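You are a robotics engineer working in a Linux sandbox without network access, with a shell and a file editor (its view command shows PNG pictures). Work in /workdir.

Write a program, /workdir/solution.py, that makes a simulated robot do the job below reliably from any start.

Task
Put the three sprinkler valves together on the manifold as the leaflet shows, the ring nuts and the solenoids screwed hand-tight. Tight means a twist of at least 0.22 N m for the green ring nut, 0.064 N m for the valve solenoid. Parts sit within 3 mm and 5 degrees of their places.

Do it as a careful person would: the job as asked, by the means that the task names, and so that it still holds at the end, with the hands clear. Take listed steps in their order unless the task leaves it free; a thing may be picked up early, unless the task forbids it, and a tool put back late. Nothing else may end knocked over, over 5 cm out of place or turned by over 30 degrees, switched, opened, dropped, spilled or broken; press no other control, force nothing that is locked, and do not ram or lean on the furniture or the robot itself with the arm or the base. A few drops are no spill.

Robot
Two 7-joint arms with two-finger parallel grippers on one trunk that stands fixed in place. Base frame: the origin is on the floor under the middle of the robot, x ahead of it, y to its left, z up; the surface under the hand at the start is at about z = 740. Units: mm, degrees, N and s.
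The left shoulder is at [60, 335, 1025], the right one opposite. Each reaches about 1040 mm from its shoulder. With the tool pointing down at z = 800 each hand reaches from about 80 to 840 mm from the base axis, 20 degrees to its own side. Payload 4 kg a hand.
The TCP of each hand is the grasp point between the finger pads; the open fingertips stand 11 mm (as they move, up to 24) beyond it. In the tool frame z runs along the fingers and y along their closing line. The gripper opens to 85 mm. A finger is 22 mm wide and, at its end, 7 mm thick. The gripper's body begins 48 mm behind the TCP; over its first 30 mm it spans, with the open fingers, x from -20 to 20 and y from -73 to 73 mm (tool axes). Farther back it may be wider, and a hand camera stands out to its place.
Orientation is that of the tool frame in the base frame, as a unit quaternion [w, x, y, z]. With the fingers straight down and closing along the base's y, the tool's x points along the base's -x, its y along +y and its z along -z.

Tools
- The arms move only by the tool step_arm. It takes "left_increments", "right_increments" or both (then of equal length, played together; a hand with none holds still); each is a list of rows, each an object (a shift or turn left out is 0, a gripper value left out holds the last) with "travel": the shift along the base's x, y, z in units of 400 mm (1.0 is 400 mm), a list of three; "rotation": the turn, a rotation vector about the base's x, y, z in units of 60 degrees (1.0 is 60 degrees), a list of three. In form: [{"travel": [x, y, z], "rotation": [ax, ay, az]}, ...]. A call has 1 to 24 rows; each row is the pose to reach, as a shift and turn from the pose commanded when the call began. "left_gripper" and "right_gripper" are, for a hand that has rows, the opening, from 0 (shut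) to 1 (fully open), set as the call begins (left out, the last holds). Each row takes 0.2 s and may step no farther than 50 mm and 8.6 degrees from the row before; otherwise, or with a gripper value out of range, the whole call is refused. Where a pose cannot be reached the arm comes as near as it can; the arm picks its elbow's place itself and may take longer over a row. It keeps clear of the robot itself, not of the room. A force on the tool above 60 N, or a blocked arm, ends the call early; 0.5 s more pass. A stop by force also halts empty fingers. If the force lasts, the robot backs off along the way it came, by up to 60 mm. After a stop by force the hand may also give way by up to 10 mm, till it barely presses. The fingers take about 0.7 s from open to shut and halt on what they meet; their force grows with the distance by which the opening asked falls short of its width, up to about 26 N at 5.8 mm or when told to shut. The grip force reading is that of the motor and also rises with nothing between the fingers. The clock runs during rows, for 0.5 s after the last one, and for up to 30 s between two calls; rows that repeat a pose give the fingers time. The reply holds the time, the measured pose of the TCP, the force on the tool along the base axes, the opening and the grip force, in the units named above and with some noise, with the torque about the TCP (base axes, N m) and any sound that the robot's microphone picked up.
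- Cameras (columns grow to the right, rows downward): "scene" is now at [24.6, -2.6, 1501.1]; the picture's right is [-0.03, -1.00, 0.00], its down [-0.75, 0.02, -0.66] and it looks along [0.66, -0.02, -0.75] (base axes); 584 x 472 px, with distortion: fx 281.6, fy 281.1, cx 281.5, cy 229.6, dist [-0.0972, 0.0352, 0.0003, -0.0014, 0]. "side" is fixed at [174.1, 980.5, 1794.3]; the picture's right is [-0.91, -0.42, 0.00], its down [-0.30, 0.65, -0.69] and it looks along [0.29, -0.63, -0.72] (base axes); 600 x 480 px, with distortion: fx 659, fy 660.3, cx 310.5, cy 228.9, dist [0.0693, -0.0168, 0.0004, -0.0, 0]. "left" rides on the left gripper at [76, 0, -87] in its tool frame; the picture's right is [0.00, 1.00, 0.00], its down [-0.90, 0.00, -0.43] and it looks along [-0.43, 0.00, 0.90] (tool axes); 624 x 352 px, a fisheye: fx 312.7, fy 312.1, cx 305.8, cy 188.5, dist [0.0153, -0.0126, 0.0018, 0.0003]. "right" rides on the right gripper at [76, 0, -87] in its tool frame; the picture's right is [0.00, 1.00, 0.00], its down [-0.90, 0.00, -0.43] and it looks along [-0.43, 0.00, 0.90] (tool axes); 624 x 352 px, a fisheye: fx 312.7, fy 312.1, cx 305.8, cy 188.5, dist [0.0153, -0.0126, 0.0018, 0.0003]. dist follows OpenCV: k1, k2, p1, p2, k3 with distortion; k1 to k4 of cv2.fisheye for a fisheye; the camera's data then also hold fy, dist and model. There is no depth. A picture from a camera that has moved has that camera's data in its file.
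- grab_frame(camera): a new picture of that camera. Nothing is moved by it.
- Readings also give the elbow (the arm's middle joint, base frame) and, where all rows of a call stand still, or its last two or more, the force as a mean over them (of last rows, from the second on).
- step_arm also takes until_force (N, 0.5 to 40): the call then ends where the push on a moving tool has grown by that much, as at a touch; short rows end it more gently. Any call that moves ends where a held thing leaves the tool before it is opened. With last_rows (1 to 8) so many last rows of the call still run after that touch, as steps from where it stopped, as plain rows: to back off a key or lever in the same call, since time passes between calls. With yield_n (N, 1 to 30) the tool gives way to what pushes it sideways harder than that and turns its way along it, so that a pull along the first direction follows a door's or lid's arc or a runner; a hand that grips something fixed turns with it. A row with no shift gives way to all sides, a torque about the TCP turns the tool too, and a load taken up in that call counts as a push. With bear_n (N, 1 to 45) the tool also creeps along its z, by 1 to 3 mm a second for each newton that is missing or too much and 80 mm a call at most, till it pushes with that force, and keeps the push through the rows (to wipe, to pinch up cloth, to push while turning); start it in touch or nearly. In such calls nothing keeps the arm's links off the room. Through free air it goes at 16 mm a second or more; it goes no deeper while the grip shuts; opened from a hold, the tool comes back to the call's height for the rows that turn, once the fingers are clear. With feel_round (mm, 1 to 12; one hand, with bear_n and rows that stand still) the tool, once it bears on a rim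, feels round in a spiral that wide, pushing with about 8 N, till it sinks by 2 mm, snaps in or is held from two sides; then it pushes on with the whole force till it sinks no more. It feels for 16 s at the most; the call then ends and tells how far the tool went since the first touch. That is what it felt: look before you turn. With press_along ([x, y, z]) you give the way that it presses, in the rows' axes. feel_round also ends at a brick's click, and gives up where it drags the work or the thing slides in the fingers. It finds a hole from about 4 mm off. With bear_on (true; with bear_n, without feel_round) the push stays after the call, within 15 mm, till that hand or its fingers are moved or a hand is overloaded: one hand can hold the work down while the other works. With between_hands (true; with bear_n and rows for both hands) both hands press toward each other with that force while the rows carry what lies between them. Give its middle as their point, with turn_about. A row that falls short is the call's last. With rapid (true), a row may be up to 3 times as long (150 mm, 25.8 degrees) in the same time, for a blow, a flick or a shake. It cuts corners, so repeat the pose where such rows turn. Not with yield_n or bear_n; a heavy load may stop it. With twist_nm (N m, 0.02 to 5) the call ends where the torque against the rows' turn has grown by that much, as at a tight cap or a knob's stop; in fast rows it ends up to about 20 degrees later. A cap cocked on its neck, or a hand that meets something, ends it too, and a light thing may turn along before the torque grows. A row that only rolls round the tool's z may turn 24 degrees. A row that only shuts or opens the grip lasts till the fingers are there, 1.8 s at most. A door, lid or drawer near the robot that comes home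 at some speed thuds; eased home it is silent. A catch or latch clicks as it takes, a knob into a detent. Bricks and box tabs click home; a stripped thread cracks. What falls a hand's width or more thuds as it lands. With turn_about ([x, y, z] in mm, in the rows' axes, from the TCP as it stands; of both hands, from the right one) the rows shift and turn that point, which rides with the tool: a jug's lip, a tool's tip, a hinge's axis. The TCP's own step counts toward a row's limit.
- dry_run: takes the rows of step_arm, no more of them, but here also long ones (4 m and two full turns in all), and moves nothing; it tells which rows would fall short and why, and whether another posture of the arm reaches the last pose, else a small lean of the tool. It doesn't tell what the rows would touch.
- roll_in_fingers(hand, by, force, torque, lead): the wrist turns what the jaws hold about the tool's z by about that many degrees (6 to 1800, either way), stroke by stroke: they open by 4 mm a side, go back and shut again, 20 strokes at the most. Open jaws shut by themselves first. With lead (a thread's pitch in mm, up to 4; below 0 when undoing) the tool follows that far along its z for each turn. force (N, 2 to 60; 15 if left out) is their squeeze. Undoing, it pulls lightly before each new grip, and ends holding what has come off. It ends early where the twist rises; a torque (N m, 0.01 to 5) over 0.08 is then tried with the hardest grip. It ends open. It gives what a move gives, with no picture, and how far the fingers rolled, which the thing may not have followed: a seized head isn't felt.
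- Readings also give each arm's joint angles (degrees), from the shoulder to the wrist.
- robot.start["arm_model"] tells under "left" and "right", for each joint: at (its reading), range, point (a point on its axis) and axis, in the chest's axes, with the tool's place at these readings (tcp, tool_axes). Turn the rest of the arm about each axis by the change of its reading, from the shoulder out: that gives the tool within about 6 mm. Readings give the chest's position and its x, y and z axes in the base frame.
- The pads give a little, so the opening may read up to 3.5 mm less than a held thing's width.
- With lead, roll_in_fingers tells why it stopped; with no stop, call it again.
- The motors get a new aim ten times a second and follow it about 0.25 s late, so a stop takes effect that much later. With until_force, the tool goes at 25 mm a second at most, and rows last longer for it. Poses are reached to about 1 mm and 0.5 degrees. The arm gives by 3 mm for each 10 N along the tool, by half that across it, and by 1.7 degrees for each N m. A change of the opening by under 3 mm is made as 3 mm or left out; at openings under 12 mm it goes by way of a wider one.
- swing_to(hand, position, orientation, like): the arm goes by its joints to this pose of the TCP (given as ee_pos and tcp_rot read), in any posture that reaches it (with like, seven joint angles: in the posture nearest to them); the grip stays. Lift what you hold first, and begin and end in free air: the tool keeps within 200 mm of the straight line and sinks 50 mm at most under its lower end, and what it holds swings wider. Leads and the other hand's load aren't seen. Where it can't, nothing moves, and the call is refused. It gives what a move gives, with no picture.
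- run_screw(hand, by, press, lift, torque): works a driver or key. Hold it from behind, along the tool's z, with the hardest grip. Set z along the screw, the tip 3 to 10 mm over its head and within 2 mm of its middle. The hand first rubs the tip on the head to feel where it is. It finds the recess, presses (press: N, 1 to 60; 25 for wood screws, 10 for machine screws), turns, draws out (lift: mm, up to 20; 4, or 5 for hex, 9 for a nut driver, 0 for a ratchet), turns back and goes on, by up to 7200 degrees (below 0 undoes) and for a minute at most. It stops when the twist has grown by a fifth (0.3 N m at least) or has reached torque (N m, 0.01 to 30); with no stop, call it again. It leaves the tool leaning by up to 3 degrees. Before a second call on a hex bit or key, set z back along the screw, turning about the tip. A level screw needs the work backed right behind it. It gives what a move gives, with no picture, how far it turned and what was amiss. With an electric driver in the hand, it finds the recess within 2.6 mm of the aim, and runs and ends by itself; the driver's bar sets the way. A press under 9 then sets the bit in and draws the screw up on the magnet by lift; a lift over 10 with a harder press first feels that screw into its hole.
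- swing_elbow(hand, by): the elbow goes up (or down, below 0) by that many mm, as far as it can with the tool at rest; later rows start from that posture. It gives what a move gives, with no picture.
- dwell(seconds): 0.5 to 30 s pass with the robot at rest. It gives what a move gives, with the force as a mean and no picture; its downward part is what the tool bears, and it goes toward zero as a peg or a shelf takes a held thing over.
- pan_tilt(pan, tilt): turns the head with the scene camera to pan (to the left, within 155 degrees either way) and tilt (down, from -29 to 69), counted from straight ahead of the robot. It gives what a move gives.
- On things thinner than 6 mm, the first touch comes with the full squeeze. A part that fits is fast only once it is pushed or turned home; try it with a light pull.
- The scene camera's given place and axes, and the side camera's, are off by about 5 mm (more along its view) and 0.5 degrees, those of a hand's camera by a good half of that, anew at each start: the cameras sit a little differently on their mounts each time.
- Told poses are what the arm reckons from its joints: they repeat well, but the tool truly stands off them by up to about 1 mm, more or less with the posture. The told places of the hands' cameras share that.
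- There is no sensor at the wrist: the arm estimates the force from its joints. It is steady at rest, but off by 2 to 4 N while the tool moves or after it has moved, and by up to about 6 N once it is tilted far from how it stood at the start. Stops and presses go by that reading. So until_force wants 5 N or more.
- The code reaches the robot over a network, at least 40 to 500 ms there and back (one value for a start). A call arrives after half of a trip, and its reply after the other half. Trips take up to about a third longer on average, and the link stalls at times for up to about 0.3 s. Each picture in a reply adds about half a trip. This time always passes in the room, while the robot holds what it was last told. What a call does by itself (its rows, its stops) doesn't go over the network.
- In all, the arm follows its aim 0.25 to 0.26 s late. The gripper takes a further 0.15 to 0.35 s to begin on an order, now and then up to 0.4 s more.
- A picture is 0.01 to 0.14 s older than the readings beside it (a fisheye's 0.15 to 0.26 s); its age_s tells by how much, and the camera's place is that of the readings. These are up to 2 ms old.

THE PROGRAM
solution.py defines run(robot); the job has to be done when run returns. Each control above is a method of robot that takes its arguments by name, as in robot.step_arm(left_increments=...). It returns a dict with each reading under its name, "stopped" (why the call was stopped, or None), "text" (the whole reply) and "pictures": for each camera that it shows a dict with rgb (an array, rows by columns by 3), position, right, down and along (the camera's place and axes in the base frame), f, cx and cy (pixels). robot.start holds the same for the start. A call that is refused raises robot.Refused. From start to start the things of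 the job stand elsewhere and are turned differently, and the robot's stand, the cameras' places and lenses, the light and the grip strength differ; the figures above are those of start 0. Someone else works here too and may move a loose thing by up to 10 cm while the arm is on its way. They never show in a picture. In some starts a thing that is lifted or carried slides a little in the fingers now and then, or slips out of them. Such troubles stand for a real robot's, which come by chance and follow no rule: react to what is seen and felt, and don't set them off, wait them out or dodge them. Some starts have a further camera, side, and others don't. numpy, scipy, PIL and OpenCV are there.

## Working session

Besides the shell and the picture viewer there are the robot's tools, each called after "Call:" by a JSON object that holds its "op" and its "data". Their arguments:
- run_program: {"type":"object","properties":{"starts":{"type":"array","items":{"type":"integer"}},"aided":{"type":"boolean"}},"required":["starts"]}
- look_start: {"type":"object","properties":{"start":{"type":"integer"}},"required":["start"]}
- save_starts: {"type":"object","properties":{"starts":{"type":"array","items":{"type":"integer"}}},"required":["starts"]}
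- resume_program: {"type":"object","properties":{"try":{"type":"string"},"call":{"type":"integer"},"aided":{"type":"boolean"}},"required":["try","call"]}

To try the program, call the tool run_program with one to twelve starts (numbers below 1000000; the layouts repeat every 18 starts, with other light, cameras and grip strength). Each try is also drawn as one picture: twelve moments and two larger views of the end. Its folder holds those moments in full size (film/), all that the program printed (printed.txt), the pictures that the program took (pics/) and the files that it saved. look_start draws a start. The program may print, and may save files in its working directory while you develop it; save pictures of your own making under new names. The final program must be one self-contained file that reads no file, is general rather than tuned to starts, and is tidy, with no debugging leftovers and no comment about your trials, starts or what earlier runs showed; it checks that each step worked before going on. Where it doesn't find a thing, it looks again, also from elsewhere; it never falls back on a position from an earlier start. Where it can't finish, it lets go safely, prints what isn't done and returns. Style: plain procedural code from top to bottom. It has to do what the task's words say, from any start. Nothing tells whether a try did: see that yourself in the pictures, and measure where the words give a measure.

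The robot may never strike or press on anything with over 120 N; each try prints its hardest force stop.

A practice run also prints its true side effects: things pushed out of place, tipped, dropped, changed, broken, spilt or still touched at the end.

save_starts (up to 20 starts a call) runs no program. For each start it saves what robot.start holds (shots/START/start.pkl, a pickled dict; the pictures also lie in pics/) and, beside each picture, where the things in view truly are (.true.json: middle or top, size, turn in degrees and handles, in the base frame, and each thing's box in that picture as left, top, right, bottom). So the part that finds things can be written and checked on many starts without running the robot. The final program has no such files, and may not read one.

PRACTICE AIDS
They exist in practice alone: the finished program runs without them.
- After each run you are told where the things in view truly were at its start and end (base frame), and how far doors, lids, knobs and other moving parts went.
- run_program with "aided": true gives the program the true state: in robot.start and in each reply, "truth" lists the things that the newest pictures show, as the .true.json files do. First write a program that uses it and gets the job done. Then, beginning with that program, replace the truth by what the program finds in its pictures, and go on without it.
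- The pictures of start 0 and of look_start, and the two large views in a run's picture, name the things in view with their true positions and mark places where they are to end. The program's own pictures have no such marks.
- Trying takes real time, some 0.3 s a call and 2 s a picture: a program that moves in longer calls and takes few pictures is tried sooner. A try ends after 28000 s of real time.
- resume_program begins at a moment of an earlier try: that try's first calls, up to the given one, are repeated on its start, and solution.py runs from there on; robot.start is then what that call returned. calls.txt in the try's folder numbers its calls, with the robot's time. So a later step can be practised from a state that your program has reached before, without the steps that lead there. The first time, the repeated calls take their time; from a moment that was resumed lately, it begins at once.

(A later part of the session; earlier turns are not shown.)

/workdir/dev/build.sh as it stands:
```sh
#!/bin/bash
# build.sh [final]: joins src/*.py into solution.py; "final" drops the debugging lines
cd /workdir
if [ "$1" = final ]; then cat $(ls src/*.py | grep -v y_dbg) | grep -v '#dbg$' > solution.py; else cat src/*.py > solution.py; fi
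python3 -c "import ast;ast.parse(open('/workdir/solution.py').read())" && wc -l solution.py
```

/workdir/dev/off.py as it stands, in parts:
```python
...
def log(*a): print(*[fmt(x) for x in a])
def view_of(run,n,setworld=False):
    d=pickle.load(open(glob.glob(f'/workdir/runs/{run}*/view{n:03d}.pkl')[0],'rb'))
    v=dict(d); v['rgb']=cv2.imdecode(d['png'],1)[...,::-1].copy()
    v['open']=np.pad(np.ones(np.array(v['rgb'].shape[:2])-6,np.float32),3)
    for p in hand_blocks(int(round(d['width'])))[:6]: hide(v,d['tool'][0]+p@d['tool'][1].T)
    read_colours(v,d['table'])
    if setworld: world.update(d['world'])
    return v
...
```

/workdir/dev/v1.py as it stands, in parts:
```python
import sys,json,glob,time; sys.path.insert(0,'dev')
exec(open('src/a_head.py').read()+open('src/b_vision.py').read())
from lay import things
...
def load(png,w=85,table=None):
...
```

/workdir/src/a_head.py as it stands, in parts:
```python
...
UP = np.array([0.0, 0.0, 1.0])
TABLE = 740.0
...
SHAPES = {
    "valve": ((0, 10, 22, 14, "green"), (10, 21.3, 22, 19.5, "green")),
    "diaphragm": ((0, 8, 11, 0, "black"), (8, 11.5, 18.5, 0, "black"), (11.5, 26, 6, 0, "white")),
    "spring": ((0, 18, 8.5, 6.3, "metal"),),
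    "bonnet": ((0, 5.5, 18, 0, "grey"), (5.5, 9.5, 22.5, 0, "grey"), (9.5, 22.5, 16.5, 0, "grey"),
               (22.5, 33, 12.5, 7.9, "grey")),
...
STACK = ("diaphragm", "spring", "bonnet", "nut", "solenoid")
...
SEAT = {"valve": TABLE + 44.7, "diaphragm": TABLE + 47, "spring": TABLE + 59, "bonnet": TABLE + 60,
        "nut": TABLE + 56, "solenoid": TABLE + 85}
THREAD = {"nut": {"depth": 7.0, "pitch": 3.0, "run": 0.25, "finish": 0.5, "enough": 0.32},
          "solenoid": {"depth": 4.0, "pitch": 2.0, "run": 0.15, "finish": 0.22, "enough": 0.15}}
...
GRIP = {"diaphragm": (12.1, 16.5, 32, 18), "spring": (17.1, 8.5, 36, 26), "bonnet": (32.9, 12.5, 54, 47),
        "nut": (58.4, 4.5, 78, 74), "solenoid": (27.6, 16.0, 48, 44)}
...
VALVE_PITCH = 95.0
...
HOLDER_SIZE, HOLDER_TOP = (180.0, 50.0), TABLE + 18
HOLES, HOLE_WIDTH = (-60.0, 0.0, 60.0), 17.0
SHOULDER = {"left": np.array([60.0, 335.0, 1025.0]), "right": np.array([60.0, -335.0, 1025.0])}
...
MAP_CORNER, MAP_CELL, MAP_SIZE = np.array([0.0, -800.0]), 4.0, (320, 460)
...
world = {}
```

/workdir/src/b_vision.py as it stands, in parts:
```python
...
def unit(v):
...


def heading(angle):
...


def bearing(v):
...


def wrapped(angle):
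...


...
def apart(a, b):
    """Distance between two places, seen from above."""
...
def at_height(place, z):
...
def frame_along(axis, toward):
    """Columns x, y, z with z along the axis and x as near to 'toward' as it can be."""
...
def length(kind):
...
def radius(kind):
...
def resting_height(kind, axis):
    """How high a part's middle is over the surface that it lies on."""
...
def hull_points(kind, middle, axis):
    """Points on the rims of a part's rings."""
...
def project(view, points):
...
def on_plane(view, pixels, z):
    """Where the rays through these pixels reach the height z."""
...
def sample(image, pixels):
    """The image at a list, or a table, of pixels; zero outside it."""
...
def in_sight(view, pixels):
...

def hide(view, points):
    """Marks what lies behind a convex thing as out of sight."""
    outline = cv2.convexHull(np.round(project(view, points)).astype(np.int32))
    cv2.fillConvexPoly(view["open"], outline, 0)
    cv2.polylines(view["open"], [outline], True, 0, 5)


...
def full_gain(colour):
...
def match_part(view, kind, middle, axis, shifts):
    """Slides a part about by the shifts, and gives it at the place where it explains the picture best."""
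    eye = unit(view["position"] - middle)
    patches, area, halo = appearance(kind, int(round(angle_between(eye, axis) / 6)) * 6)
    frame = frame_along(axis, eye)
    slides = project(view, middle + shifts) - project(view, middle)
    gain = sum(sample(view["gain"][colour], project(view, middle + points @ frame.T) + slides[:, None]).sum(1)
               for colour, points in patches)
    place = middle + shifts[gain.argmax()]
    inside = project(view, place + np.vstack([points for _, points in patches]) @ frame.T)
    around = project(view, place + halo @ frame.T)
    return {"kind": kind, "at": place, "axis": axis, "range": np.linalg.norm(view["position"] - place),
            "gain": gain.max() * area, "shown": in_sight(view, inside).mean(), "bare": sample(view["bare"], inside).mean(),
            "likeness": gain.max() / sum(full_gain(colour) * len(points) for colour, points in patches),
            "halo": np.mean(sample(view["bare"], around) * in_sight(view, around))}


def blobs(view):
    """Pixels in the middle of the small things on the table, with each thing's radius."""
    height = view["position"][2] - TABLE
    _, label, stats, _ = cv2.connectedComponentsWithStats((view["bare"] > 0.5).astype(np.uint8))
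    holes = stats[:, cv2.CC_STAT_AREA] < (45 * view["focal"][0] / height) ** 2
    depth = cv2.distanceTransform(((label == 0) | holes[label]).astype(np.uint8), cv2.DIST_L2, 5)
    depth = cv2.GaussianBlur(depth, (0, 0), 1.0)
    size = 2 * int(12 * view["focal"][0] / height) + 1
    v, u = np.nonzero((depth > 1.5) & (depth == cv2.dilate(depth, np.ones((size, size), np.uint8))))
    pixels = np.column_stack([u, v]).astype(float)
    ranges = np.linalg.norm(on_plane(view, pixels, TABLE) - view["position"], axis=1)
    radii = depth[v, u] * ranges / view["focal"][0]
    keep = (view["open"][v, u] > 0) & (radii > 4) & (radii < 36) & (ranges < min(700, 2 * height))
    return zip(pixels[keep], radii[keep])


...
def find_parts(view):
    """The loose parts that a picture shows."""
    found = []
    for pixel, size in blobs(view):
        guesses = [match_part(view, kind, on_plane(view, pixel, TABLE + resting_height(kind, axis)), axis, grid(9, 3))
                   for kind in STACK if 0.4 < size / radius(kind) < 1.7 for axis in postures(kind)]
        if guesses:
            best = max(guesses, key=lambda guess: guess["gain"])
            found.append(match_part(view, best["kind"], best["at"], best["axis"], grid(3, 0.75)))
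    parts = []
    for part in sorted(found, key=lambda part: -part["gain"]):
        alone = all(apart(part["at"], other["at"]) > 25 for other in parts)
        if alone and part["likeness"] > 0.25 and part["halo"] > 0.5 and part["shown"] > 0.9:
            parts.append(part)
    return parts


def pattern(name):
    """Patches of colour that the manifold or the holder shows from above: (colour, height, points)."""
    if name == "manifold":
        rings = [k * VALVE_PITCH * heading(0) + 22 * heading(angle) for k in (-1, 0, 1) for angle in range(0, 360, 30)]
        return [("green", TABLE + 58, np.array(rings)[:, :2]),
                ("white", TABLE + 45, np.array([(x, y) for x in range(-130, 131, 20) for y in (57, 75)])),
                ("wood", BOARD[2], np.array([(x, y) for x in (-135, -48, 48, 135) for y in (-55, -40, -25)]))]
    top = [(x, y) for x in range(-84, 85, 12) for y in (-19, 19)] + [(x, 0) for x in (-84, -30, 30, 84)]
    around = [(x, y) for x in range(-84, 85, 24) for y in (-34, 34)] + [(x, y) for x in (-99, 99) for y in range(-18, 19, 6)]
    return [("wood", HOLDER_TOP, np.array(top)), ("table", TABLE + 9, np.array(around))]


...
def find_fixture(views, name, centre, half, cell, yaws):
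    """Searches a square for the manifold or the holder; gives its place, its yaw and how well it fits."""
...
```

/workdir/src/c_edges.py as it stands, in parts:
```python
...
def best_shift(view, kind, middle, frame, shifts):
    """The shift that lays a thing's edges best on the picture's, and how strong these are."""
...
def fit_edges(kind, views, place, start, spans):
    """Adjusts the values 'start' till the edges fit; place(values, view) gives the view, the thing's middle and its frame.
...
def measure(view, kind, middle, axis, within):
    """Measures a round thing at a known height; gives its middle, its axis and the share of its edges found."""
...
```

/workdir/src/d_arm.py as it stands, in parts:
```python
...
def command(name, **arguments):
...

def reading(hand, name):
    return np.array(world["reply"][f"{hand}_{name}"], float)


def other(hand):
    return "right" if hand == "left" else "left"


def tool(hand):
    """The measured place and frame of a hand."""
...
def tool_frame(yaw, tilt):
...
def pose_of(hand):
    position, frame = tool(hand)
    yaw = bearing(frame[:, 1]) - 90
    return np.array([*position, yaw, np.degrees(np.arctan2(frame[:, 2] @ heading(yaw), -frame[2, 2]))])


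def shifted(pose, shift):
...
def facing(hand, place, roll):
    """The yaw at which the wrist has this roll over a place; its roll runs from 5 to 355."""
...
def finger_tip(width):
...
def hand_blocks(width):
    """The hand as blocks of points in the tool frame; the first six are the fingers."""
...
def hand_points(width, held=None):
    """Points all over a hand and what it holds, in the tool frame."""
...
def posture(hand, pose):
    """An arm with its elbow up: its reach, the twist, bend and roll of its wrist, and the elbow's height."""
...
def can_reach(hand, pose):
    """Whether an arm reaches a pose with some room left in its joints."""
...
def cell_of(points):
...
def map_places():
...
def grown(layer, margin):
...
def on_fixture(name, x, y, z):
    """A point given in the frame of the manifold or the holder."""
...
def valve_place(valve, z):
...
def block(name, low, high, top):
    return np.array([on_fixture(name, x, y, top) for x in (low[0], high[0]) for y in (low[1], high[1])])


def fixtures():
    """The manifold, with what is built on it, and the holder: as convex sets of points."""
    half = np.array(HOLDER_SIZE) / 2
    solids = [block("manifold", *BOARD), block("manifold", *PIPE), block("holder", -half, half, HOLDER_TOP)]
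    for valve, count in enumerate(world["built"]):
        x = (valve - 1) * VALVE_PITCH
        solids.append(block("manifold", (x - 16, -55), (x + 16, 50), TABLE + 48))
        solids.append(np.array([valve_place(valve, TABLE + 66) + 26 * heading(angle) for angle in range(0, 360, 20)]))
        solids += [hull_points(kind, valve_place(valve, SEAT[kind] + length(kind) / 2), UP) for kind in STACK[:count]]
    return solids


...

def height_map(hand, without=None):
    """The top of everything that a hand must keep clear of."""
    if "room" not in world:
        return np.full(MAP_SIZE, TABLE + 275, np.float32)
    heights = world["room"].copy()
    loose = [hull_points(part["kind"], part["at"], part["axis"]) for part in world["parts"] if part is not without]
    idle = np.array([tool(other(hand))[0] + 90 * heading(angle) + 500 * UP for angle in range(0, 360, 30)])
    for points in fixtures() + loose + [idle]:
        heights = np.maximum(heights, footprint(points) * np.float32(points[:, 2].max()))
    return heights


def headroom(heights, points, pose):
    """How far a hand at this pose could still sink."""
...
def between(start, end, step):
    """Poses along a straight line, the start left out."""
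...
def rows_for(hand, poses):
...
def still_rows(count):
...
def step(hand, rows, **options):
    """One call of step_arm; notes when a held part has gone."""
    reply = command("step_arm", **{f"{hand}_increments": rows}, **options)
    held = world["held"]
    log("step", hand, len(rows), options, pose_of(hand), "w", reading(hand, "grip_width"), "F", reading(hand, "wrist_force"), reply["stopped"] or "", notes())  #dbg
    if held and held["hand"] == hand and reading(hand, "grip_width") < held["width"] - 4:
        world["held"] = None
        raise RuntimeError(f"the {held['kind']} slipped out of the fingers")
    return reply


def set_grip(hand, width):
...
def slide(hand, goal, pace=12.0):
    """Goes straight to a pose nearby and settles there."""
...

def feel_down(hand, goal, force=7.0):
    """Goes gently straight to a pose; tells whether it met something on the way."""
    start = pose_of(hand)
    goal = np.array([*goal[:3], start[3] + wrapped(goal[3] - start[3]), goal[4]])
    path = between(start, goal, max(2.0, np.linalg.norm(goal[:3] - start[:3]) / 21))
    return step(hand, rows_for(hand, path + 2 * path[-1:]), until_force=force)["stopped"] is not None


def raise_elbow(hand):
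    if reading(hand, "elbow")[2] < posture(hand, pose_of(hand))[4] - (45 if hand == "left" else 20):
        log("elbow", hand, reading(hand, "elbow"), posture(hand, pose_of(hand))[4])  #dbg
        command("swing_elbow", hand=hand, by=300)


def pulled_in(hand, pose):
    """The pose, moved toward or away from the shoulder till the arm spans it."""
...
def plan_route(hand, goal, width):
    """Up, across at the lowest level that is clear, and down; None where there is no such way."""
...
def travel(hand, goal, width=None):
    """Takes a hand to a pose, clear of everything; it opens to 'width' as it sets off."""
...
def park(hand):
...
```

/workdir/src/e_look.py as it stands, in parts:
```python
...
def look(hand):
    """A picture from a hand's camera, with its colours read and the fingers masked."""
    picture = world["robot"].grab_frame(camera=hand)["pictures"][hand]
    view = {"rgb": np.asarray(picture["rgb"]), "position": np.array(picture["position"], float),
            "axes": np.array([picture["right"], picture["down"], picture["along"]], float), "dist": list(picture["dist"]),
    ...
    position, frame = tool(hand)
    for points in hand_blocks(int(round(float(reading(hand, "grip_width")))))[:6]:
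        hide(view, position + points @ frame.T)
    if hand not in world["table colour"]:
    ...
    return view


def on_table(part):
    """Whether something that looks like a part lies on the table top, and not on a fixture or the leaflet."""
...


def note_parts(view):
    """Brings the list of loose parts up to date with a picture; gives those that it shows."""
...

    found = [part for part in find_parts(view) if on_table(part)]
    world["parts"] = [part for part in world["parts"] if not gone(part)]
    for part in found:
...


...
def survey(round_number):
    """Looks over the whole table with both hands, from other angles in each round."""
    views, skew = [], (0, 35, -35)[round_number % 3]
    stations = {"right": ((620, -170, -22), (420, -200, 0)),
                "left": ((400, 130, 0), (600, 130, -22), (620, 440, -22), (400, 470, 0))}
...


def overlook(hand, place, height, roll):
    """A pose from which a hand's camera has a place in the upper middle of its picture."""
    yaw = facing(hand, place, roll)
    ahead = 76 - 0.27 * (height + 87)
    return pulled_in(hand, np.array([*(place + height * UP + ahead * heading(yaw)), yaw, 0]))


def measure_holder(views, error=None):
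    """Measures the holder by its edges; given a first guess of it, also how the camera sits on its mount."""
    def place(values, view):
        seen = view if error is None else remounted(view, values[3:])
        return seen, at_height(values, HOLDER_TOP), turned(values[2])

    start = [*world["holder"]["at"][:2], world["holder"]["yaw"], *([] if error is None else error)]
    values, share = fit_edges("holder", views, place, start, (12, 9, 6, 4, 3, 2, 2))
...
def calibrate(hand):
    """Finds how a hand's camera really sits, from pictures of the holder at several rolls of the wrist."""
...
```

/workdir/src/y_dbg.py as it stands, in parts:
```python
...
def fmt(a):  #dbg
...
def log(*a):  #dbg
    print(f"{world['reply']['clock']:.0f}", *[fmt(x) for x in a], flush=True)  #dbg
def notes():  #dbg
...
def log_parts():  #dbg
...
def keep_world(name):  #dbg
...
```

View /workdir/dev/m1.png

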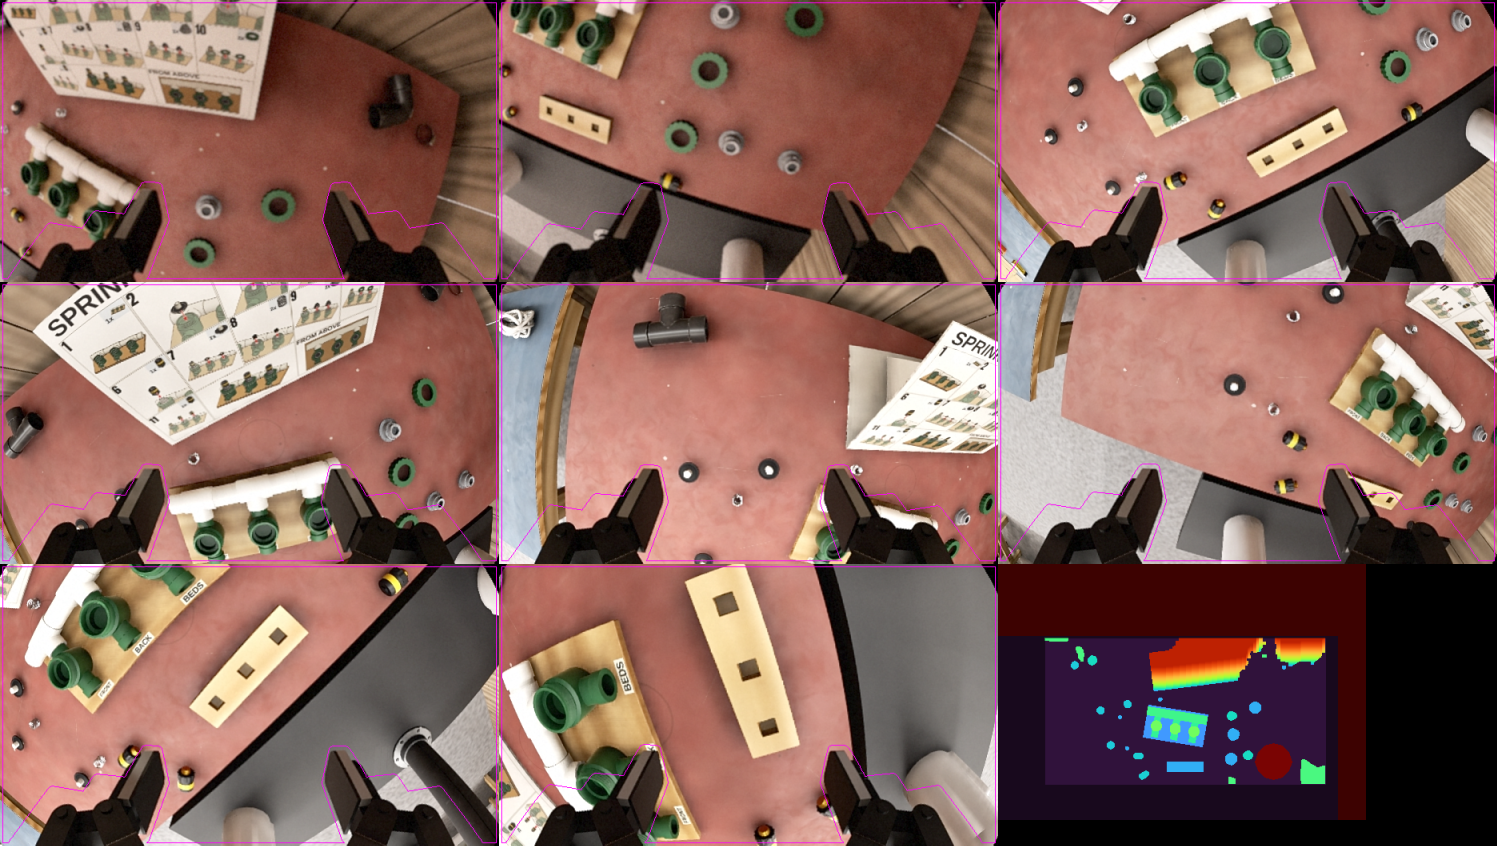

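```bash
cd /workdir; python3 - <<'EOF'
import re
def sub(f,a,b,n=1):
    s=open(f).read(); assert a in s,(f,a); open(f,'w').write(s.replace(a,b,n))
V='src/b_vision.py'
sub(V,'''def hide(view, points):
    """Marks what lies behind a convex thing as out of sight."""
    outline = cv2.convexHull(np.round(project(view, points)).astype(np.int32))
    cv2.fillConvexPoly(view["open"], outline, 0)
    cv2.polylines(view["open"], [outline], True, 0, 5)
''','''def hide(view, mask, points):
    """Clears a mask over the picture where a convex thing shows."""
    ahead = points[unit(points - view["position"]) @ view["axes"][2] > 0.1]
    if len(ahead):
        outline = cv2.convexHull(np.round(project(view, ahead)).astype(np.int32))
        cv2.fillConvexPoly(view[mask], outline, 0)
        cv2.polylines(view[mask], [outline], True, 0, 5)
''')
sub(V,'''    gain = sum(sample(view["gain"][colour], project(view, middle + points @ frame.T) + slides[:, None]).sum(1)
               for colour, points in patches)
    place = middle + shifts[gain.argmax()]
    inside = project(view, place + np.vstack([points for _, points in patches]) @ frame.T)
    around = project(view, place + halo @ frame.T)
    return {"kind": kind, "at": place, "axis": axis, "range": np.linalg.norm(view["position"] - place),
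            "gain": gain.max() * area, "shown": in_sight(view, inside).mean(), "bare": sample(view["bare"], inside).mean(),
            "likeness": gain.max() / sum(full_gain(colour) * len(points) for colour, points in patches),
            "halo": np.mean(sample(view["bare"], around) * in_sight(view, around))}
''','''    gain = 0
    for colour, points in patches:
        pixels = project(view, middle + points @ frame.T) + slides[:, None]
        gain = gain + (sample(view["gain"][colour], pixels) * sample(view["ground"], pixels)).sum(1)
    place = middle + shifts[gain.argmax()]
    inside = project(view, place + np.vstack([points for _, points in patches]) @ frame.T)
    return {"kind": kind, "at": place, "axis": axis, "range": np.linalg.norm(view["position"] - place),
            "gain": gain.max() * area, "shown": sample(view["ground"], inside).mean(), "bare": sample(view["bare"], inside).mean(),
            "likeness": gain.max() / sum(full_gain(colour) * len(points) for colour, points in patches),
            "halo": project(view, place + halo @ frame.T)}
''')
sub(V,'''cv2.connectedComponentsWithStats((view["bare"] > 0.5).astype(np.uint8))''','''cv2.connectedComponentsWithStats(((view["bare"] > 0.5) | (view["ground"] == 0)).astype(np.uint8))''')
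sub(V,'''keep = (view["open"][v, u] > 0) & (radii''','''keep = (radii''')
sub(V,'''    """The loose parts that a picture shows."""''','''    """The loose parts that a picture shows with bare table, or other parts, all round them."""''')
s=open(V).read(); a=s.index('    parts = []\n    for part in sorted(found'); b=s.index('def pattern')
s=s[:a]+'''    parts, view["halo"] = [], view["ground"].copy()
    for part in sorted(found, key=lambda part: -part["gain"]):
        if part["likeness"] > 0.25 and part["shown"] > 0.7 and all(apart(part["at"], known["at"]) > 25 for known in parts):
            parts.append(part)
            if part["likeness"] > 0.4:
                hide(view, "halo", hull_points(part["kind"], part["at"], part["axis"]))
    for part in parts:
        weight = sample(view["halo"], part["halo"])
        part["halo"] = np.sum(weight * (sample(view["bare"], part["halo"]) > 0.4)) / max(weight.sum(), 0.5 * len(weight))
    return [part for part in parts if part["halo"] > 0.85]


'''+s[b:]
open(V,'w').write(s)
A='src/d_arm.py'
sub(A,'''def reading(hand, name):
    return np.array(world["reply"][f"{hand}_{name}"], float)
''','''def reading(hand, name):
    return np.array(world["reply"][f"{hand}_{name}"], float)


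def opening(hand):
    return float(world["reply"][f"{hand}_grip_width"])
''')
s=open(A).read().replace('reading(hand, "grip_width")','opening(hand)'); open(A,'w').write(s)
sub(A,'''    return np.array([on_fixture(name, x, y, top) for x in (low[0], high[0]) for y in (low[1], high[1])])''',
'''    return np.array([on_fixture(name, x, y, z) for x in np.linspace(low[0], high[0], 5) for y in (low[1], high[1])
                     for z in (TABLE, top)])''')
sub(A,'''        solids.append(np.array([valve_place(valve, TABLE + 66) + 26 * heading(angle) for angle in range(0, 360, 20)]))''',
'''        solids.append(np.array([valve_place(valve, TABLE + z) + 26 * heading(angle) for angle in range(0, 360, 20) for z in (0, 66)]))''')
s=open(A).read(); a=s.index('def feel_down'); b=s.index('def raise_elbow')
s=s[:a]+'''def feel(hand, goal, way):
    """Goes gently along 'way' to a pose, till it touches something; gives how far short of the pose it ended."""
    for _ in range(2):
        short = (goal[:3] - tool(hand)[0]) @ way
        path = [shifted(goal, -short * way)] + between(shifted(goal, -short * way), goal, max(2.0, short / 20))
        stopped = step(hand, rows_for(hand, path + 2 * path[-1:]), until_force=7)["stopped"]
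        short = (goal[:3] - tool(hand)[0]) @ way
        if not stopped or short < 5:
            break
    return short


'''+s[b:]
open(A,'w').write(s)
L='src/e_look.py'
sub(L,'''hand_blocks(int(round(float(reading(hand, "grip_width")))))[:6]:
        hide(view, position''','''hand_blocks(round(opening(hand)))[:6]:
        hide(view, "open", position''')
s=open(L).read(); a=s.index('def on_table'); b=s.index('def note_parts')
s=s[:a]+'''def mark_ground(view):
    """Masks the pixels in which the table top shows unless something lies on it."""
    rows, columns = np.indices(view["open"].shape)
    cells = cell_of(on_plane(view, np.dstack([columns, rows]), TABLE))
    view["ground"] = view["open"] * (grown(~world["top"], 6) == 0)[cells]
    for points in fixtures():
        hide(view, "ground", points)


'''+s[b:]
s=s.replace('''    found = [part for part in find_parts(view) if on_table(part)]
''','''    mark_ground(view)
    found = [part for part in find_parts(view) if world["room"][cell_of(part["at"])] < TABLE + 60]
''').replace('(420, -200, 0)','(380, -220, 0)')
s=s.replace('''def overlook(hand, place, height, roll):
    """A pose from which a hand's camera has a place in the upper middle of its picture."""
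    yaw = facing(hand, place, roll)
    ahead = 76 - 0.27 * (height + 87)
    return pulled_in(hand, np.array([*(place + height * UP + ahead * heading(yaw)), yaw, 0]))
''','''def overlook(hand, place, height, roll):
    """A pose from which a hand's camera has a place in the upper middle of its picture."""
    yaw = facing(hand, place, roll)
    poses = [np.array([*(place + tool_frame(yaw, tilt) @ [0.27 * (height + 87) - 76, 0, -height]), yaw, tilt])
             for tilt in (0, -10, 10, -20, 20, -30)]
    return next((pose for pose in poses if can_reach(hand, pose)), pulled_in(hand, poses[0]))


def look_around(hand, place):
    """Looks from high up for parts that have moved away from a place."""
    travel(hand, overlook(hand, at_height(place, TABLE), 270, 180), 85)
    note_parts(look(hand))
    log_parts()  #dbg
''')
s+='''

def guide(valve):
    """What a valve shows to centre its next part on."""
    return ("valve", "diaphragm", "valve", "bonnet", "bonnet", "solenoid")[world["built"][valve]]


def measure_on_valve(view, valve, kind, within):
    """Measures something seated in a valve; gives its middle, or None if it isn't there."""
    middle, _, share = measure(view, kind, valve_place(valve, SEAT[kind] + length(kind) / 2), UP, within)
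    log("on valve", valve, kind, middle, middle - valve_place(valve, middle[2]), "share", share)  #dbg
    return middle if share > 0.3 else None


def locate_manifold(hand):
    """Measures where the manifold stands, from one picture of all of it."""
    roll = (world["manifold"]["yaw"] + 90 - facing(hand, valve_place(1, 0), 0) - 90) % 180 + 90
    travel(hand, overlook(hand, on_fixture("manifold", 0, 10, TABLE + 50), 210, roll))
    view = look(hand)
    rough = find_fixture([view], "manifold", world["manifold"]["at"], 280, 2, world["manifold"]["yaw"] + np.arange(-30, 30.1, 1.5))
    log("manifold", rough)  #dbg
    if rough["fit"] < 0.5:
        raise RuntimeError("the manifold is not where it was seen")
    world["manifold"] = rough
    found = {valve: measure_on_valve(view, valve, guide(valve), 8) for valve in range(3)}
    found = {valve: at_height(middle, 0) for valve, middle in found.items() if middle is not None}
    if len(found) > 1:
        first, last = min(found), max(found)
        row = (found[last] - found[first]) / (last - first)
        if abs(np.linalg.norm(row) - VALVE_PITCH) < 2.5:
            world["manifold"] = {"at": found[first] + (1 - first) * row, "yaw": bearing(row)}


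def measure_held(view):
    """Measures how the held part lies in the fingers, and hides it in the view."""
    def place(values, seen):
        pitch = Rotation.from_euler("y", values[2], degrees=True).as_matrix()
        return seen, position + frame @ (held["at"] + [values[0], 0, values[1]]), frame @ pitch @ frame_along(held["axis"], heading(90))

    held = world["held"]
    position, frame = tool(held["hand"])
    shift, strength = best_shift(view, held["kind"], *place(np.zeros(3), view)[1:], np.arange(-8, 10, 0.4)[:, None] * frame[:, 2])
    values, share = fit_edges(held["kind"], [view], place, [0, shift @ frame[:, 2], 0], (3, 2, 2, 1.5))
    log("held", held["kind"], "shift", shift @ frame[:, 2], strength, values, "share", share, truth_held())  #dbg
    _, middle, part_frame = place(values, view)
    if share > 0.3 and (np.hypot(values[0], values[1]) > 1.5 or abs(values[2]) > 4):
        held.update({"at": (middle - position) @ frame, "axis": part_frame[:, 2] @ frame})
    hide(view, "open", hull_points(held["kind"], middle, part_frame[:, 2]))
'''
open(L,'w').write(s)
EOF
cat > src/f_job.py <<'EOF'


# ---------------------------------------------------------------- taking and setting down

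def standing(part):
    return part["axis"][2] > 0.99


def grasp_pose(part, yaw, tilt):
    """The pose in which a hand takes a part across its axis."""
    width, tips = GRIP[part["kind"]][:2]
    if standing(part):
        point, overlap = part["at"] + (tips + 5 + 7 * abs(np.sin(np.radians(tilt))) - length(part["kind"]) / 2) * UP, 5
    else:
        point, overlap = part["at"] + 3.5 * part["axis"], 7.7
    return np.array([*(point - (finger_tip(width) - overlap) * tool_frame(yaw, tilt)[:, 2]), yaw, tilt])


def backed_off(hand, pose, distance):
    return pulled_in(hand, shifted(pose, -distance * tool_frame(*pose[3:])[:, 2]))


def margin_maps(heights):
    return [grown(heights, margin) for margin in (4, 8, 16)]


def crowding(maps, points, pose):
    """0 where a hand has ample room, more as it has less, and infinite where it doesn't fit."""
    return (np.inf, 4, 1.5, 0)[sum(headroom(heights, points, pose) > 0 for heights in maps)]


def awkwardness(hand, pose):
    """A small cost for a wrist that is rolled far from its middle or from where it is."""
    roll, now = posture(hand, pose)[3], posture(hand, pose_of(hand))[3]
    return (abs(roll - 180) / 150) ** 3 + abs(roll - now) / 300


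def grasps(hand, part, maps, ready):
    """The ways to take a part as (cost, pose), the best first; 'ready' keeps those that need no change of grip."""
    if standing(part):
        options = [(yaw, tilt) for tilt in ((0,) if ready else (0, -12, 12, -22, 22, -32)) for yaw in range(0, 360, 15)]
    elif ready:
        options = [(bearing(-part["axis"]), tilt) for tilt in (25, 33, 18)]
    else:
        options = [(bearing(side * part["axis"]), tilt) for side in (-1, 1) for tilt in (0, -15, 15, -30, 28, -40)]
    points, ways = hand_points(GRIP[part["kind"]][2]), []
    for rank, (yaw, tilt) in enumerate(options):
        pose = grasp_pose(part, yaw, tilt)
        if can_reach(hand, pose):
            ways.append((crowding(maps, points, pose) + awkwardness(hand, pose) + abs(tilt - options[0][1]) / 8, pose))
    return sorted((way for way in ways if np.isfinite(way[0])), key=lambda way: way[0])


def choose(kind, worker):
    """The easiest part of a kind to take: the part, the hand, its pose, and whether that grip serves the worker."""
    choices = []
    for part in (part for part in world["parts"] if part["kind"] == kind):
        doubt = 20 * max(0.0, 0.45 - part["likeness"]) - 20 * in_holder(part)
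        for hand, ready, extra in ((worker, True, 0), (worker, False, 10), (other(worker), False, 11)):
            ways = grasps(hand, part, margin_maps(height_map(hand, part, idle=False)), ready)
            choices += [(cost + extra + doubt, part, hand, pose, ready) for cost, pose in ways[:1]]
    return min(choices, key=lambda choice: choice[0])[1:] if choices else None


def in_holder(part):
    return part["kind"] == "solenoid" and standing(part)


def forget(part):
    world["parts"] = [known for known in world["parts"] if known is not part]


def find_again(view, part):
    """The part, freshly measured in a close picture; None if it has gone from its place."""
    if not in_holder(part):
        near = [found for found in note_parts(view) if found["kind"] == part["kind"] and apart(found["at"], part["at"]) < 26]
        if not near:
            return None
        part = near[0]
    middle, axis, share = measure(view, part["kind"], part["at"], part["axis"], 6 if in_holder(part) else 2.5)
    log("measured", part["kind"], middle, "coarse", part["at"] - middle, bearing(axis), "share", share, "like", part["likeness"], truth_near(part["kind"], middle))  #dbg
    if share > 0.25:
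        part.update({"at": middle, "axis": axis})
    elif in_holder(part):
        return None
    return part


def take(hand, part, pose):
    """Looks closely at a part and takes it, with about the pose planned."""
    width, _, wide, _ = GRIP[part["kind"]]
    upright = grasp_pose(part, pose[3], 0)
    travel(hand, backed_off(hand, upright if pose[4] > 0 and can_reach(hand, upright) else pose, 62), wide)
    found = find_again(look(hand), part)
    if found is None:
        forget(part)
        look_around(hand, part["at"])
        raise RuntimeError(f"the {part['kind']} is not where it was seen")
    yaw = pose[3]
    if not standing(found):
        if found["axis"] @ part["axis"] < 0.8:
            raise RuntimeError(f"the {part['kind']} lies otherwise than it seemed")
        yaw += wrapped(bearing(found["axis"]) - bearing(part["axis"]))
    pose = grasp_pose(found, yaw, pose[4])
    if not np.isfinite(crowding(margin_maps(height_map(hand, found)), hand_points(wide), pose)):
        raise RuntimeError(f"no room for the fingers at the {part['kind']}")
    slide(hand, backed_off(hand, pose, 45))
    if feel(hand, pose, tool_frame(*pose[3:])[:, 2]) > 2.5:
        raise RuntimeError(f"the fingers met something on their way to the {part['kind']}")
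    position, frame = tool(hand)
    set_grip(hand, 0)
    if abs(opening(hand) - width) > 2.5:
        set_grip(hand, wide)
        raise RuntimeError(f"the fingers missed the {part['kind']}")
    position, frame = tool(hand)
    forget(found)
    world["held"] = {"hand": hand, "kind": found["kind"], "width": opening(hand), "lay": found["axis"][2],
                     "at": (found["at"] - position) @ frame * [1, 0, 1], "axis": unit(found["axis"] @ frame * [1, 0, 1])}
    slide(hand, pulled_in(hand, shifted(pose, 30 * UP)), 8)


def holding_pose(middle, yaw, rise=1.0):
    """The pose that has the held part's middle at a place, with its axis rising by 'rise' (1 is upright)."""
    held = world["held"]
    upright = np.degrees(np.arctan2(-held["axis"][0], -held["axis"][2]))
    tilt = min((wrapped(upright + side * np.degrees(np.arccos(rise))) for side in (-1, 1)), key=abs)
    return np.array([*(middle - tool_frame(yaw, tilt) @ held["at"]), yaw, tilt])


def let_go(width):
    """Opens the hand and lifts it clear; gives the part as it was left."""
    held, world["held"] = world["held"], None
    position, frame = tool(held["hand"])
    set_grip(held["hand"], width)
    slide(held["hand"], pulled_in(held["hand"], shifted(pose_of(held["hand"]), 30 * UP)), 8)
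    return {"kind": held["kind"], "at": position + frame @ held["at"], "axis": frame @ held["axis"], "likeness": 1.0, "range": 200.0}


def set_down(worker):
    """Sets the held part on a free spot of the table where the worker can take it."""
    held = world["held"]
    hand, kind = held["hand"], held["kind"]
    heights = height_map(hand, idle=False)
    maps, points = margin_maps(heights), hand_points(GRIP[kind][2])
    room = cv2.distanceTransform((world["top"] & (heights <= TABLE)).astype(np.uint8), cv2.DIST_L2, 5)[::4, ::4] * MAP_CELL
    spots = map_places()[::4, ::4]
    out = np.linalg.norm((spots - SHOULDER[worker])[..., :2], axis=-1)
    cost = np.linalg.norm(spots - tool(hand)[0], axis=-1) - 5 * np.minimum(room, 90)
    free = (room > radius(kind) + 22) & (out > 290) & (out < 670)
    axis = held["lay"] * UP + np.sqrt(1 - held["lay"] ** 2) * heading(0)
    for spot in spots[free][np.argsort(cost[free])][:400]:
        middle = spot + resting_height(kind, axis) * UP
        poses = [holding_pose(middle, yaw, held["lay"]) for yaw in range(0, 360, 30)]
        for pose in sorted((pose for pose in poses if can_reach(hand, pose)), key=lambda pose: awkwardness(hand, pose)):
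            part = {"kind": kind, "at": middle, "axis": tool_frame(*pose[3:]) @ held["axis"]}
            if crowding(maps, points, pose) == 0 and any(cost < 1.5 for cost, _ in grasps(worker, part, maps, True)):
                travel(hand, pulled_in(hand, shifted(pose, 20 * UP)))
                feel(hand, shifted(pose, -2.5 * UP), -UP)
                world["parts"].append({**let_go(GRIP[kind][2]), **part})
                return
    raise RuntimeError(f"no free spot for the {kind}")


def lower_into(middle, yaw, entry):
    """Lowers the held part upright to a place from 'entry' above it; tells whether it got there."""
    hand, pose = world["held"]["hand"], holding_pose(middle, yaw)
    slide(hand, shifted(pose, (entry + 13) * UP))
    slide(hand, shifted(pose, (entry + 4) * UP), 3)
    short = feel(hand, shifted(pose, -2.5 * UP), -UP) - 2.5
    log("lowered", middle, "short", short, "lateral", (tool(hand)[0] - pose[:3])[:2], truth_held())  #dbg
    if short > 2.2:
        slide(hand, shifted(pose, (entry + 13) * UP), 6)
    return short <= 2.2


def nudges():
    """Where to aim beside a measured hole, go by go."""
    return [np.zeros(3)] * 2 + [1.1 * heading(angle) for angle in (0, 180, 90, 270)]


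def stand_in_holder(worker):
    """Stands the held solenoid in the holder, so that it can be taken from above."""
    hand = world["held"]["hand"]
    height = HOLDER_TOP - SHAPES["solenoid"][0][1] + length("solenoid") / 2
    maps, ways = margin_maps(height_map(hand)), []
    for hole in HOLES:
        part = {"kind": "solenoid", "at": on_fixture("holder", hole, 0, height), "axis": UP}
        if all(apart(known["at"], part["at"]) > 25 for known in world["parts"]) and grasps(worker, part, maps, True):
            for yaw in range(0, 360, 10):
                pose = holding_pose(part["at"], yaw)
                if can_reach(hand, pose) and can_reach(hand, shifted(pose, 35 * UP)):
                    strain = posture(hand, pose)[1] / 90 + abs(posture(hand, pose)[2] - 60) / 30
                    ways.append((crowding(maps, hand_points(GRIP["solenoid"][3]), pose) + strain, hole, yaw))
    ways = [way for way in sorted(ways) if np.isfinite(way[0])]
    log("holder ways", len(ways), ways[:3])  #dbg
    for _, hole, yaw in ways:
        if plan_route(hand, holding_pose(on_fixture("holder", hole, 0, height + 35), yaw), 0):
            break
    else:
        raise RuntimeError("no way to stand the solenoid in the holder")
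    for nudge in nudges():
        travel(hand, holding_pose(on_fixture("holder", hole, 0, height + 35), yaw))
        view = look(hand)
        measure_held(view)
        measure_holder([view])
        place = on_fixture("holder", hole, 0, height)
        if lower_into(place + 1.5 * nudge, yaw, SHAPES["solenoid"][0][1]):
            world["parts"].append({**let_go(GRIP["solenoid"][2]), "at": place, "axis": UP})
            return
    raise RuntimeError("the solenoid does not go into the holder")


def fetch(kind, worker):
    """Gets a part of this kind upright into the worker's hand."""
    for _ in range(5):
        choice = choose(kind, worker)
        if choice is None:
            world["surveys"] += 1
            survey(world["surveys"])
            choice = choose(kind, worker)
        if choice is None:
            raise RuntimeError(f"no {kind} within reach")
        part, hand, pose, ready = choice
        log("CHOICE", kind, part["at"], hand, pose, ready)  #dbg
        park(other(hand))
        take(hand, part, pose)
        if not ready:
            set_down(worker)
        elif standing(part):
            return
        else:
            stand_in_holder(worker)
    raise RuntimeError(f"the {kind} could not be brought to hand")


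# ---------------------------------------------------------------- building

def put_on(valve):
    """Sets the held part on its valve, by sight and then by touch; gives the valve's middle."""
    hand, kind = world["held"]["hand"], world["held"]["kind"]
    height = SEAT[kind] + length(kind) / 2 + (THREAD[kind]["depth"] if kind in THREAD else 0)
    top = max(SEAT[below] + length(below) for below in ("valve",) + STACK[:world["built"][valve]])
    entry = top - height + length(kind) / 2
    for nudge in nudges():
        maps, points, ways = margin_maps(height_map(hand)), hand_points(opening(hand), world["held"]), []
        for yaw in range(0, 360, 15):
            pose = holding_pose(valve_place(valve, height + entry + 22) + 40 * heading(yaw), yaw)
            if can_reach(hand, pose) and can_reach(hand, holding_pose(valve_place(valve, height), yaw)):
                ways.append((crowding(maps, points, pose) + awkwardness(hand, pose), yaw, pose))
        if not ways or not np.isfinite(min(ways)[0]):
            raise RuntimeError("no way to the valve")
        _, yaw, pose = min(ways)
        travel(hand, pose)
        view = look(hand)
        measure_held(view)
        middle = measure_on_valve(view, valve, guide(valve), 10)
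        if middle is None:
            locate_manifold(hand)
            continue
        world["manifold"]["at"] = world["manifold"]["at"] + middle - valve_place(valve, middle[2])
        if lower_into(at_height(middle, height) + nudge, yaw, entry):
            return
    raise RuntimeError(f"the {kind} does not go into its place")


def check_seat(hand, valve, kind):
    """Looks at a part that was let go on a valve; gives its middle."""
    part = {"kind": kind, "at": valve_place(valve, SEAT[kind] + length(kind) / 2), "axis": UP}
    roll = np.clip(posture(hand, pose_of(hand))[3], 90, 290)
    travel(hand, backed_off(hand, grasp_pose(part, facing(hand, part["at"], roll), 0), 45), GRIP[kind][2])
    return measure_on_valve(look(hand), valve, kind, 8)


def run_down(hand, kind):
    """Turns a threaded part down its thread till it gets stiff."""
    thread, rolled = THREAD[kind], 0.0
    whole = 360 * thread["depth"] / thread["pitch"]
    world["held"] = None
    for _ in range(3):
        reply = command("roll_in_fingers", hand=hand, by=max(whole + 180 - rolled, 240), force=15, torque=thread["run"], lead=thread["pitch"])
        rolled += abs(reply["fingers rolled"])
        log("rolled", rolled, pose_of(hand), reading(hand, "joint angles"), reply["stopped"], notes())  #dbg
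        if reply["stopped"] and rolled > 0.8 * whole:
            break
    return rolled


def tighten(hand, kind, middle):
    """Gives a threaded part its last twist, bearing down so that the manifold stays put; tells whether it is tight."""
    part = {"kind": kind, "at": middle, "axis": UP}
    pose = grasp_pose(part, pose_of(hand)[3], 0)
    for _ in range(4):
        slide(hand, shifted(pose, 25 * UP))
        if feel(hand, pose, -UP) > 2.5:
            return False
        set_grip(hand, 0)
        step(hand, still_rows(4), bear_n=12)
        before = reading(hand, "ft_torque")[2]
        rows = [{"travel": [0, 0, 0], "rotation": [0, 0, -k / 60]} for k in range(1, 25)]
        stopped = step(hand, rows, bear_n=12, twist_nm=THREAD[kind]["finish"])["stopped"] or ""
        twist = reading(hand, "ft_torque")[2] - before
        log("tighten", kind, wrapped(pose_of(hand)[3] - pose[3]), twist, stopped)  #dbg
        step(hand, [{"travel": [0, 0, (0 if stopped else 3.5) / 400], "rotation": [0, 0, 0]}] * 2)
        set_grip(hand, GRIP[kind][3])
        slide(hand, shifted(pose_of(hand), 30 * UP))
        if "torque" in stopped or twist > THREAD[kind]["enough"]:
            return True
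    return False


def build(kind, valve):
    """One step of the leaflet for one valve."""
    hand = "left" if apart(valve_place(valve, 0), SHOULDER["left"]) < 695 else "right"
    if hand not in world["mount"]:
        park(other(hand))
        calibrate(hand)
        locate_manifold(hand)
    fetch(kind, hand)
    put_on(valve)
    if kind in THREAD:
        run_down(hand, kind)
        slide(hand, shifted(pose_of(hand), 30 * UP))
    else:
        let_go(GRIP[kind][3])
    world["built"][valve] += 1
    middle = check_seat(hand, valve, kind)
    if kind in THREAD:
        log("TIGHT", tighten(hand, kind, middle))
        locate_manifold(hand)
EOF
cat > src/z_run.py <<'EOF'


def run(robot):
    world.clear()
    world.update({"robot": robot, "reply": robot.start, "mount": {}, "table colour": {}, "parts": [], "held": None,
                  "built": [0, 0, 0], "bare": np.zeros(MAP_SIZE, bool), "surveys": 0})
    survey(0)
    steps = [(kind, 0) for kind in STACK] + [(kind, valve) for kind in STACK for valve in (1, 2)]
    for kind, valve in steps:
        for _ in range(6):
            try:
                log("=====", kind, valve)  #dbg
                build(kind, valve)
                break
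            except RuntimeError as trouble:
                log("TROUBLE", trouble); print("trouble", kind, valve, trouble)  #dbg
                keep_world(f"world_{world['nview']}")  #dbg
                if world["held"]:
                    set_down("left")
        else:
            break
    park("left")
    park("right")
    print("built", world["built"])
EOF
python3 - <<'EOF'
def sub(f,a,b,n=1):
    s=open(f).read(); assert a in s,(f,a); open(f,'w').write(s.replace(a,b,n))
A='/workdir/src/d_arm.py'
sub(A,'def height_map(hand, without=None):\n    """The top of everything that a hand must keep clear of."""','def height_map(hand, without=None, idle=True):\n    """The top of everything that a hand must keep clear of; with \'idle\', of the other hand too."""')
sub(A,'''    idle = np.array([tool(other(hand))[0] + 90 * heading(angle) + 500 * UP for angle in range(0, 360, 30)])
    for points in fixtures() + loose + [idle]:''','''    column = np.array([tool(other(hand))[0] + 90 * heading(angle) + 500 * UP for angle in range(0, 360, 30)])
    for points in fixtures() + loose + [column] * idle:''')
D='/workdir/src/y_dbg.py'
sub(D,'''    print(f"{world['reply']['clock']:.0f}", *[fmt(x) for x in a], flush=True)  #dbg''','''    with open("log.txt", "a") as f: print(f"{world['reply']['clock']:.0f}", *[fmt(x) for x in a], file=f)  #dbg''')
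open(D,'a').write('''def truth_near(kind, at):  #dbg
    T = [t for t in world.get("truth") or [] if t["name"].endswith(kind)]  #dbg
    if not T: return ""  #dbg
    t = min(T, key=lambda t: np.linalg.norm(t["centre"] - at))  #dbg
    return f"TRUTH d={fmt(np.array(t['centre']) - at)} tilt {t['tilt']}"  #dbg
def truth_held():  #dbg
    h = world["held"]; p, f = tool(h["hand"])  #dbg
    T = [t for t in world.get("truth") or [] if t["name"].endswith(h["kind"])]  #dbg
    if not T: return ""  #dbg
    t = min(T, key=lambda t: np.linalg.norm(t["centre"] - p))  #dbg
    return f"TRUTH in tool d={fmt((np.array(t['centre']) - p) @ f - h['at'])} tilt {t['tilt']}"  #dbg
''')
sub('/workdir/src/e_look.py','''    picture = world["robot"].grab_frame(camera=hand)["pictures"][hand]
''','''    reply = world["robot"].grab_frame(camera=hand)
    world["truth"] = reply.get("truth")  #dbg
    picture = reply["pictures"][hand]
''')
sub('/workdir/src/f_job.py','''    position, frame = tool(hand)
    set_grip(hand, 0)''','''    set_grip(hand, 0)''')
sub('/workdir/src/f_job.py','''    log("lowered", middle, "short", short, "lateral", (tool(hand)[0] - pose[:3])[:2], truth_held())  #dbg''','''    log("lowered", middle, "short", short, "lateral", (tool(hand)[0] - pose[:3])[:2])  #dbg''')
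sub('/workdir/dev/off.py','hide(v,d[','hide(v,"open",d[')
EOF
dev/build.sh; python3 - <<'EOF'
exec(open('/workdir/dev/off.py').read())
world.update(pickle.load(open('runs/014_start3/world.pkl','rb')))
world['parts']=[]; t=time.time()
for n in range(1,7): note_parts(view_of('014_start3',n))
log_parts(); print(time.time()-t)
for k in STACK:
    t=time.time(); c=choose(k,'left'); print(k,c[0]['at'],c[1:],time.time()-t)
EOF
```

```text
1317 solution.py
  part bonnet [ 518.1 -132.2  756.5] 0 1.00 like 0.94 halo 1.00 range 392
  part bonnet [ 320.5 -212.3  756.5] 0 1.00 like 0.81 halo 1.00 range 427
  part bonnet [ 322.1 -324.1  756.5] 0 1.00 like 0.80 halo 0.87 range 450
  part diaphragm [546.2 524.7 753. ] 0 1.00 like 0.87 halo 0.95 range 438
  part diaphragm [578.8 389.4 753. ] 0 1.00 like 0.85 halo 1.00 range 428
  part diaphragm [371.9 474.  753. ] 0 1.00 like 0.84 halo 1.00 range 409
  part spring [601.4 223.2 749. ] 0 1.00 like 1.04 halo 1.00 range 440
1.7884161472320557
diaphragm [578.8 389.4 753. ] ('left', array([578.8, 389.4, 780.5, 180. ,   0. ]), True) 0.39524364471435547
spring [601.4 223.2 749. ] ('left', array([601.4, 223.2, 772.4,  30. ,   0. ]), True) 0.1503148078918457
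bonnet [ 518.1 -132.2  756.5] ('left', array([ 518.1, -132.2,  775.8,  135. ,    0. ]), True) 0.46735119819641113Traceback (most recent call last):
  File "<stdin>", line 7, in <module>
TypeError: 'NoneType' object is not subscriptable
```

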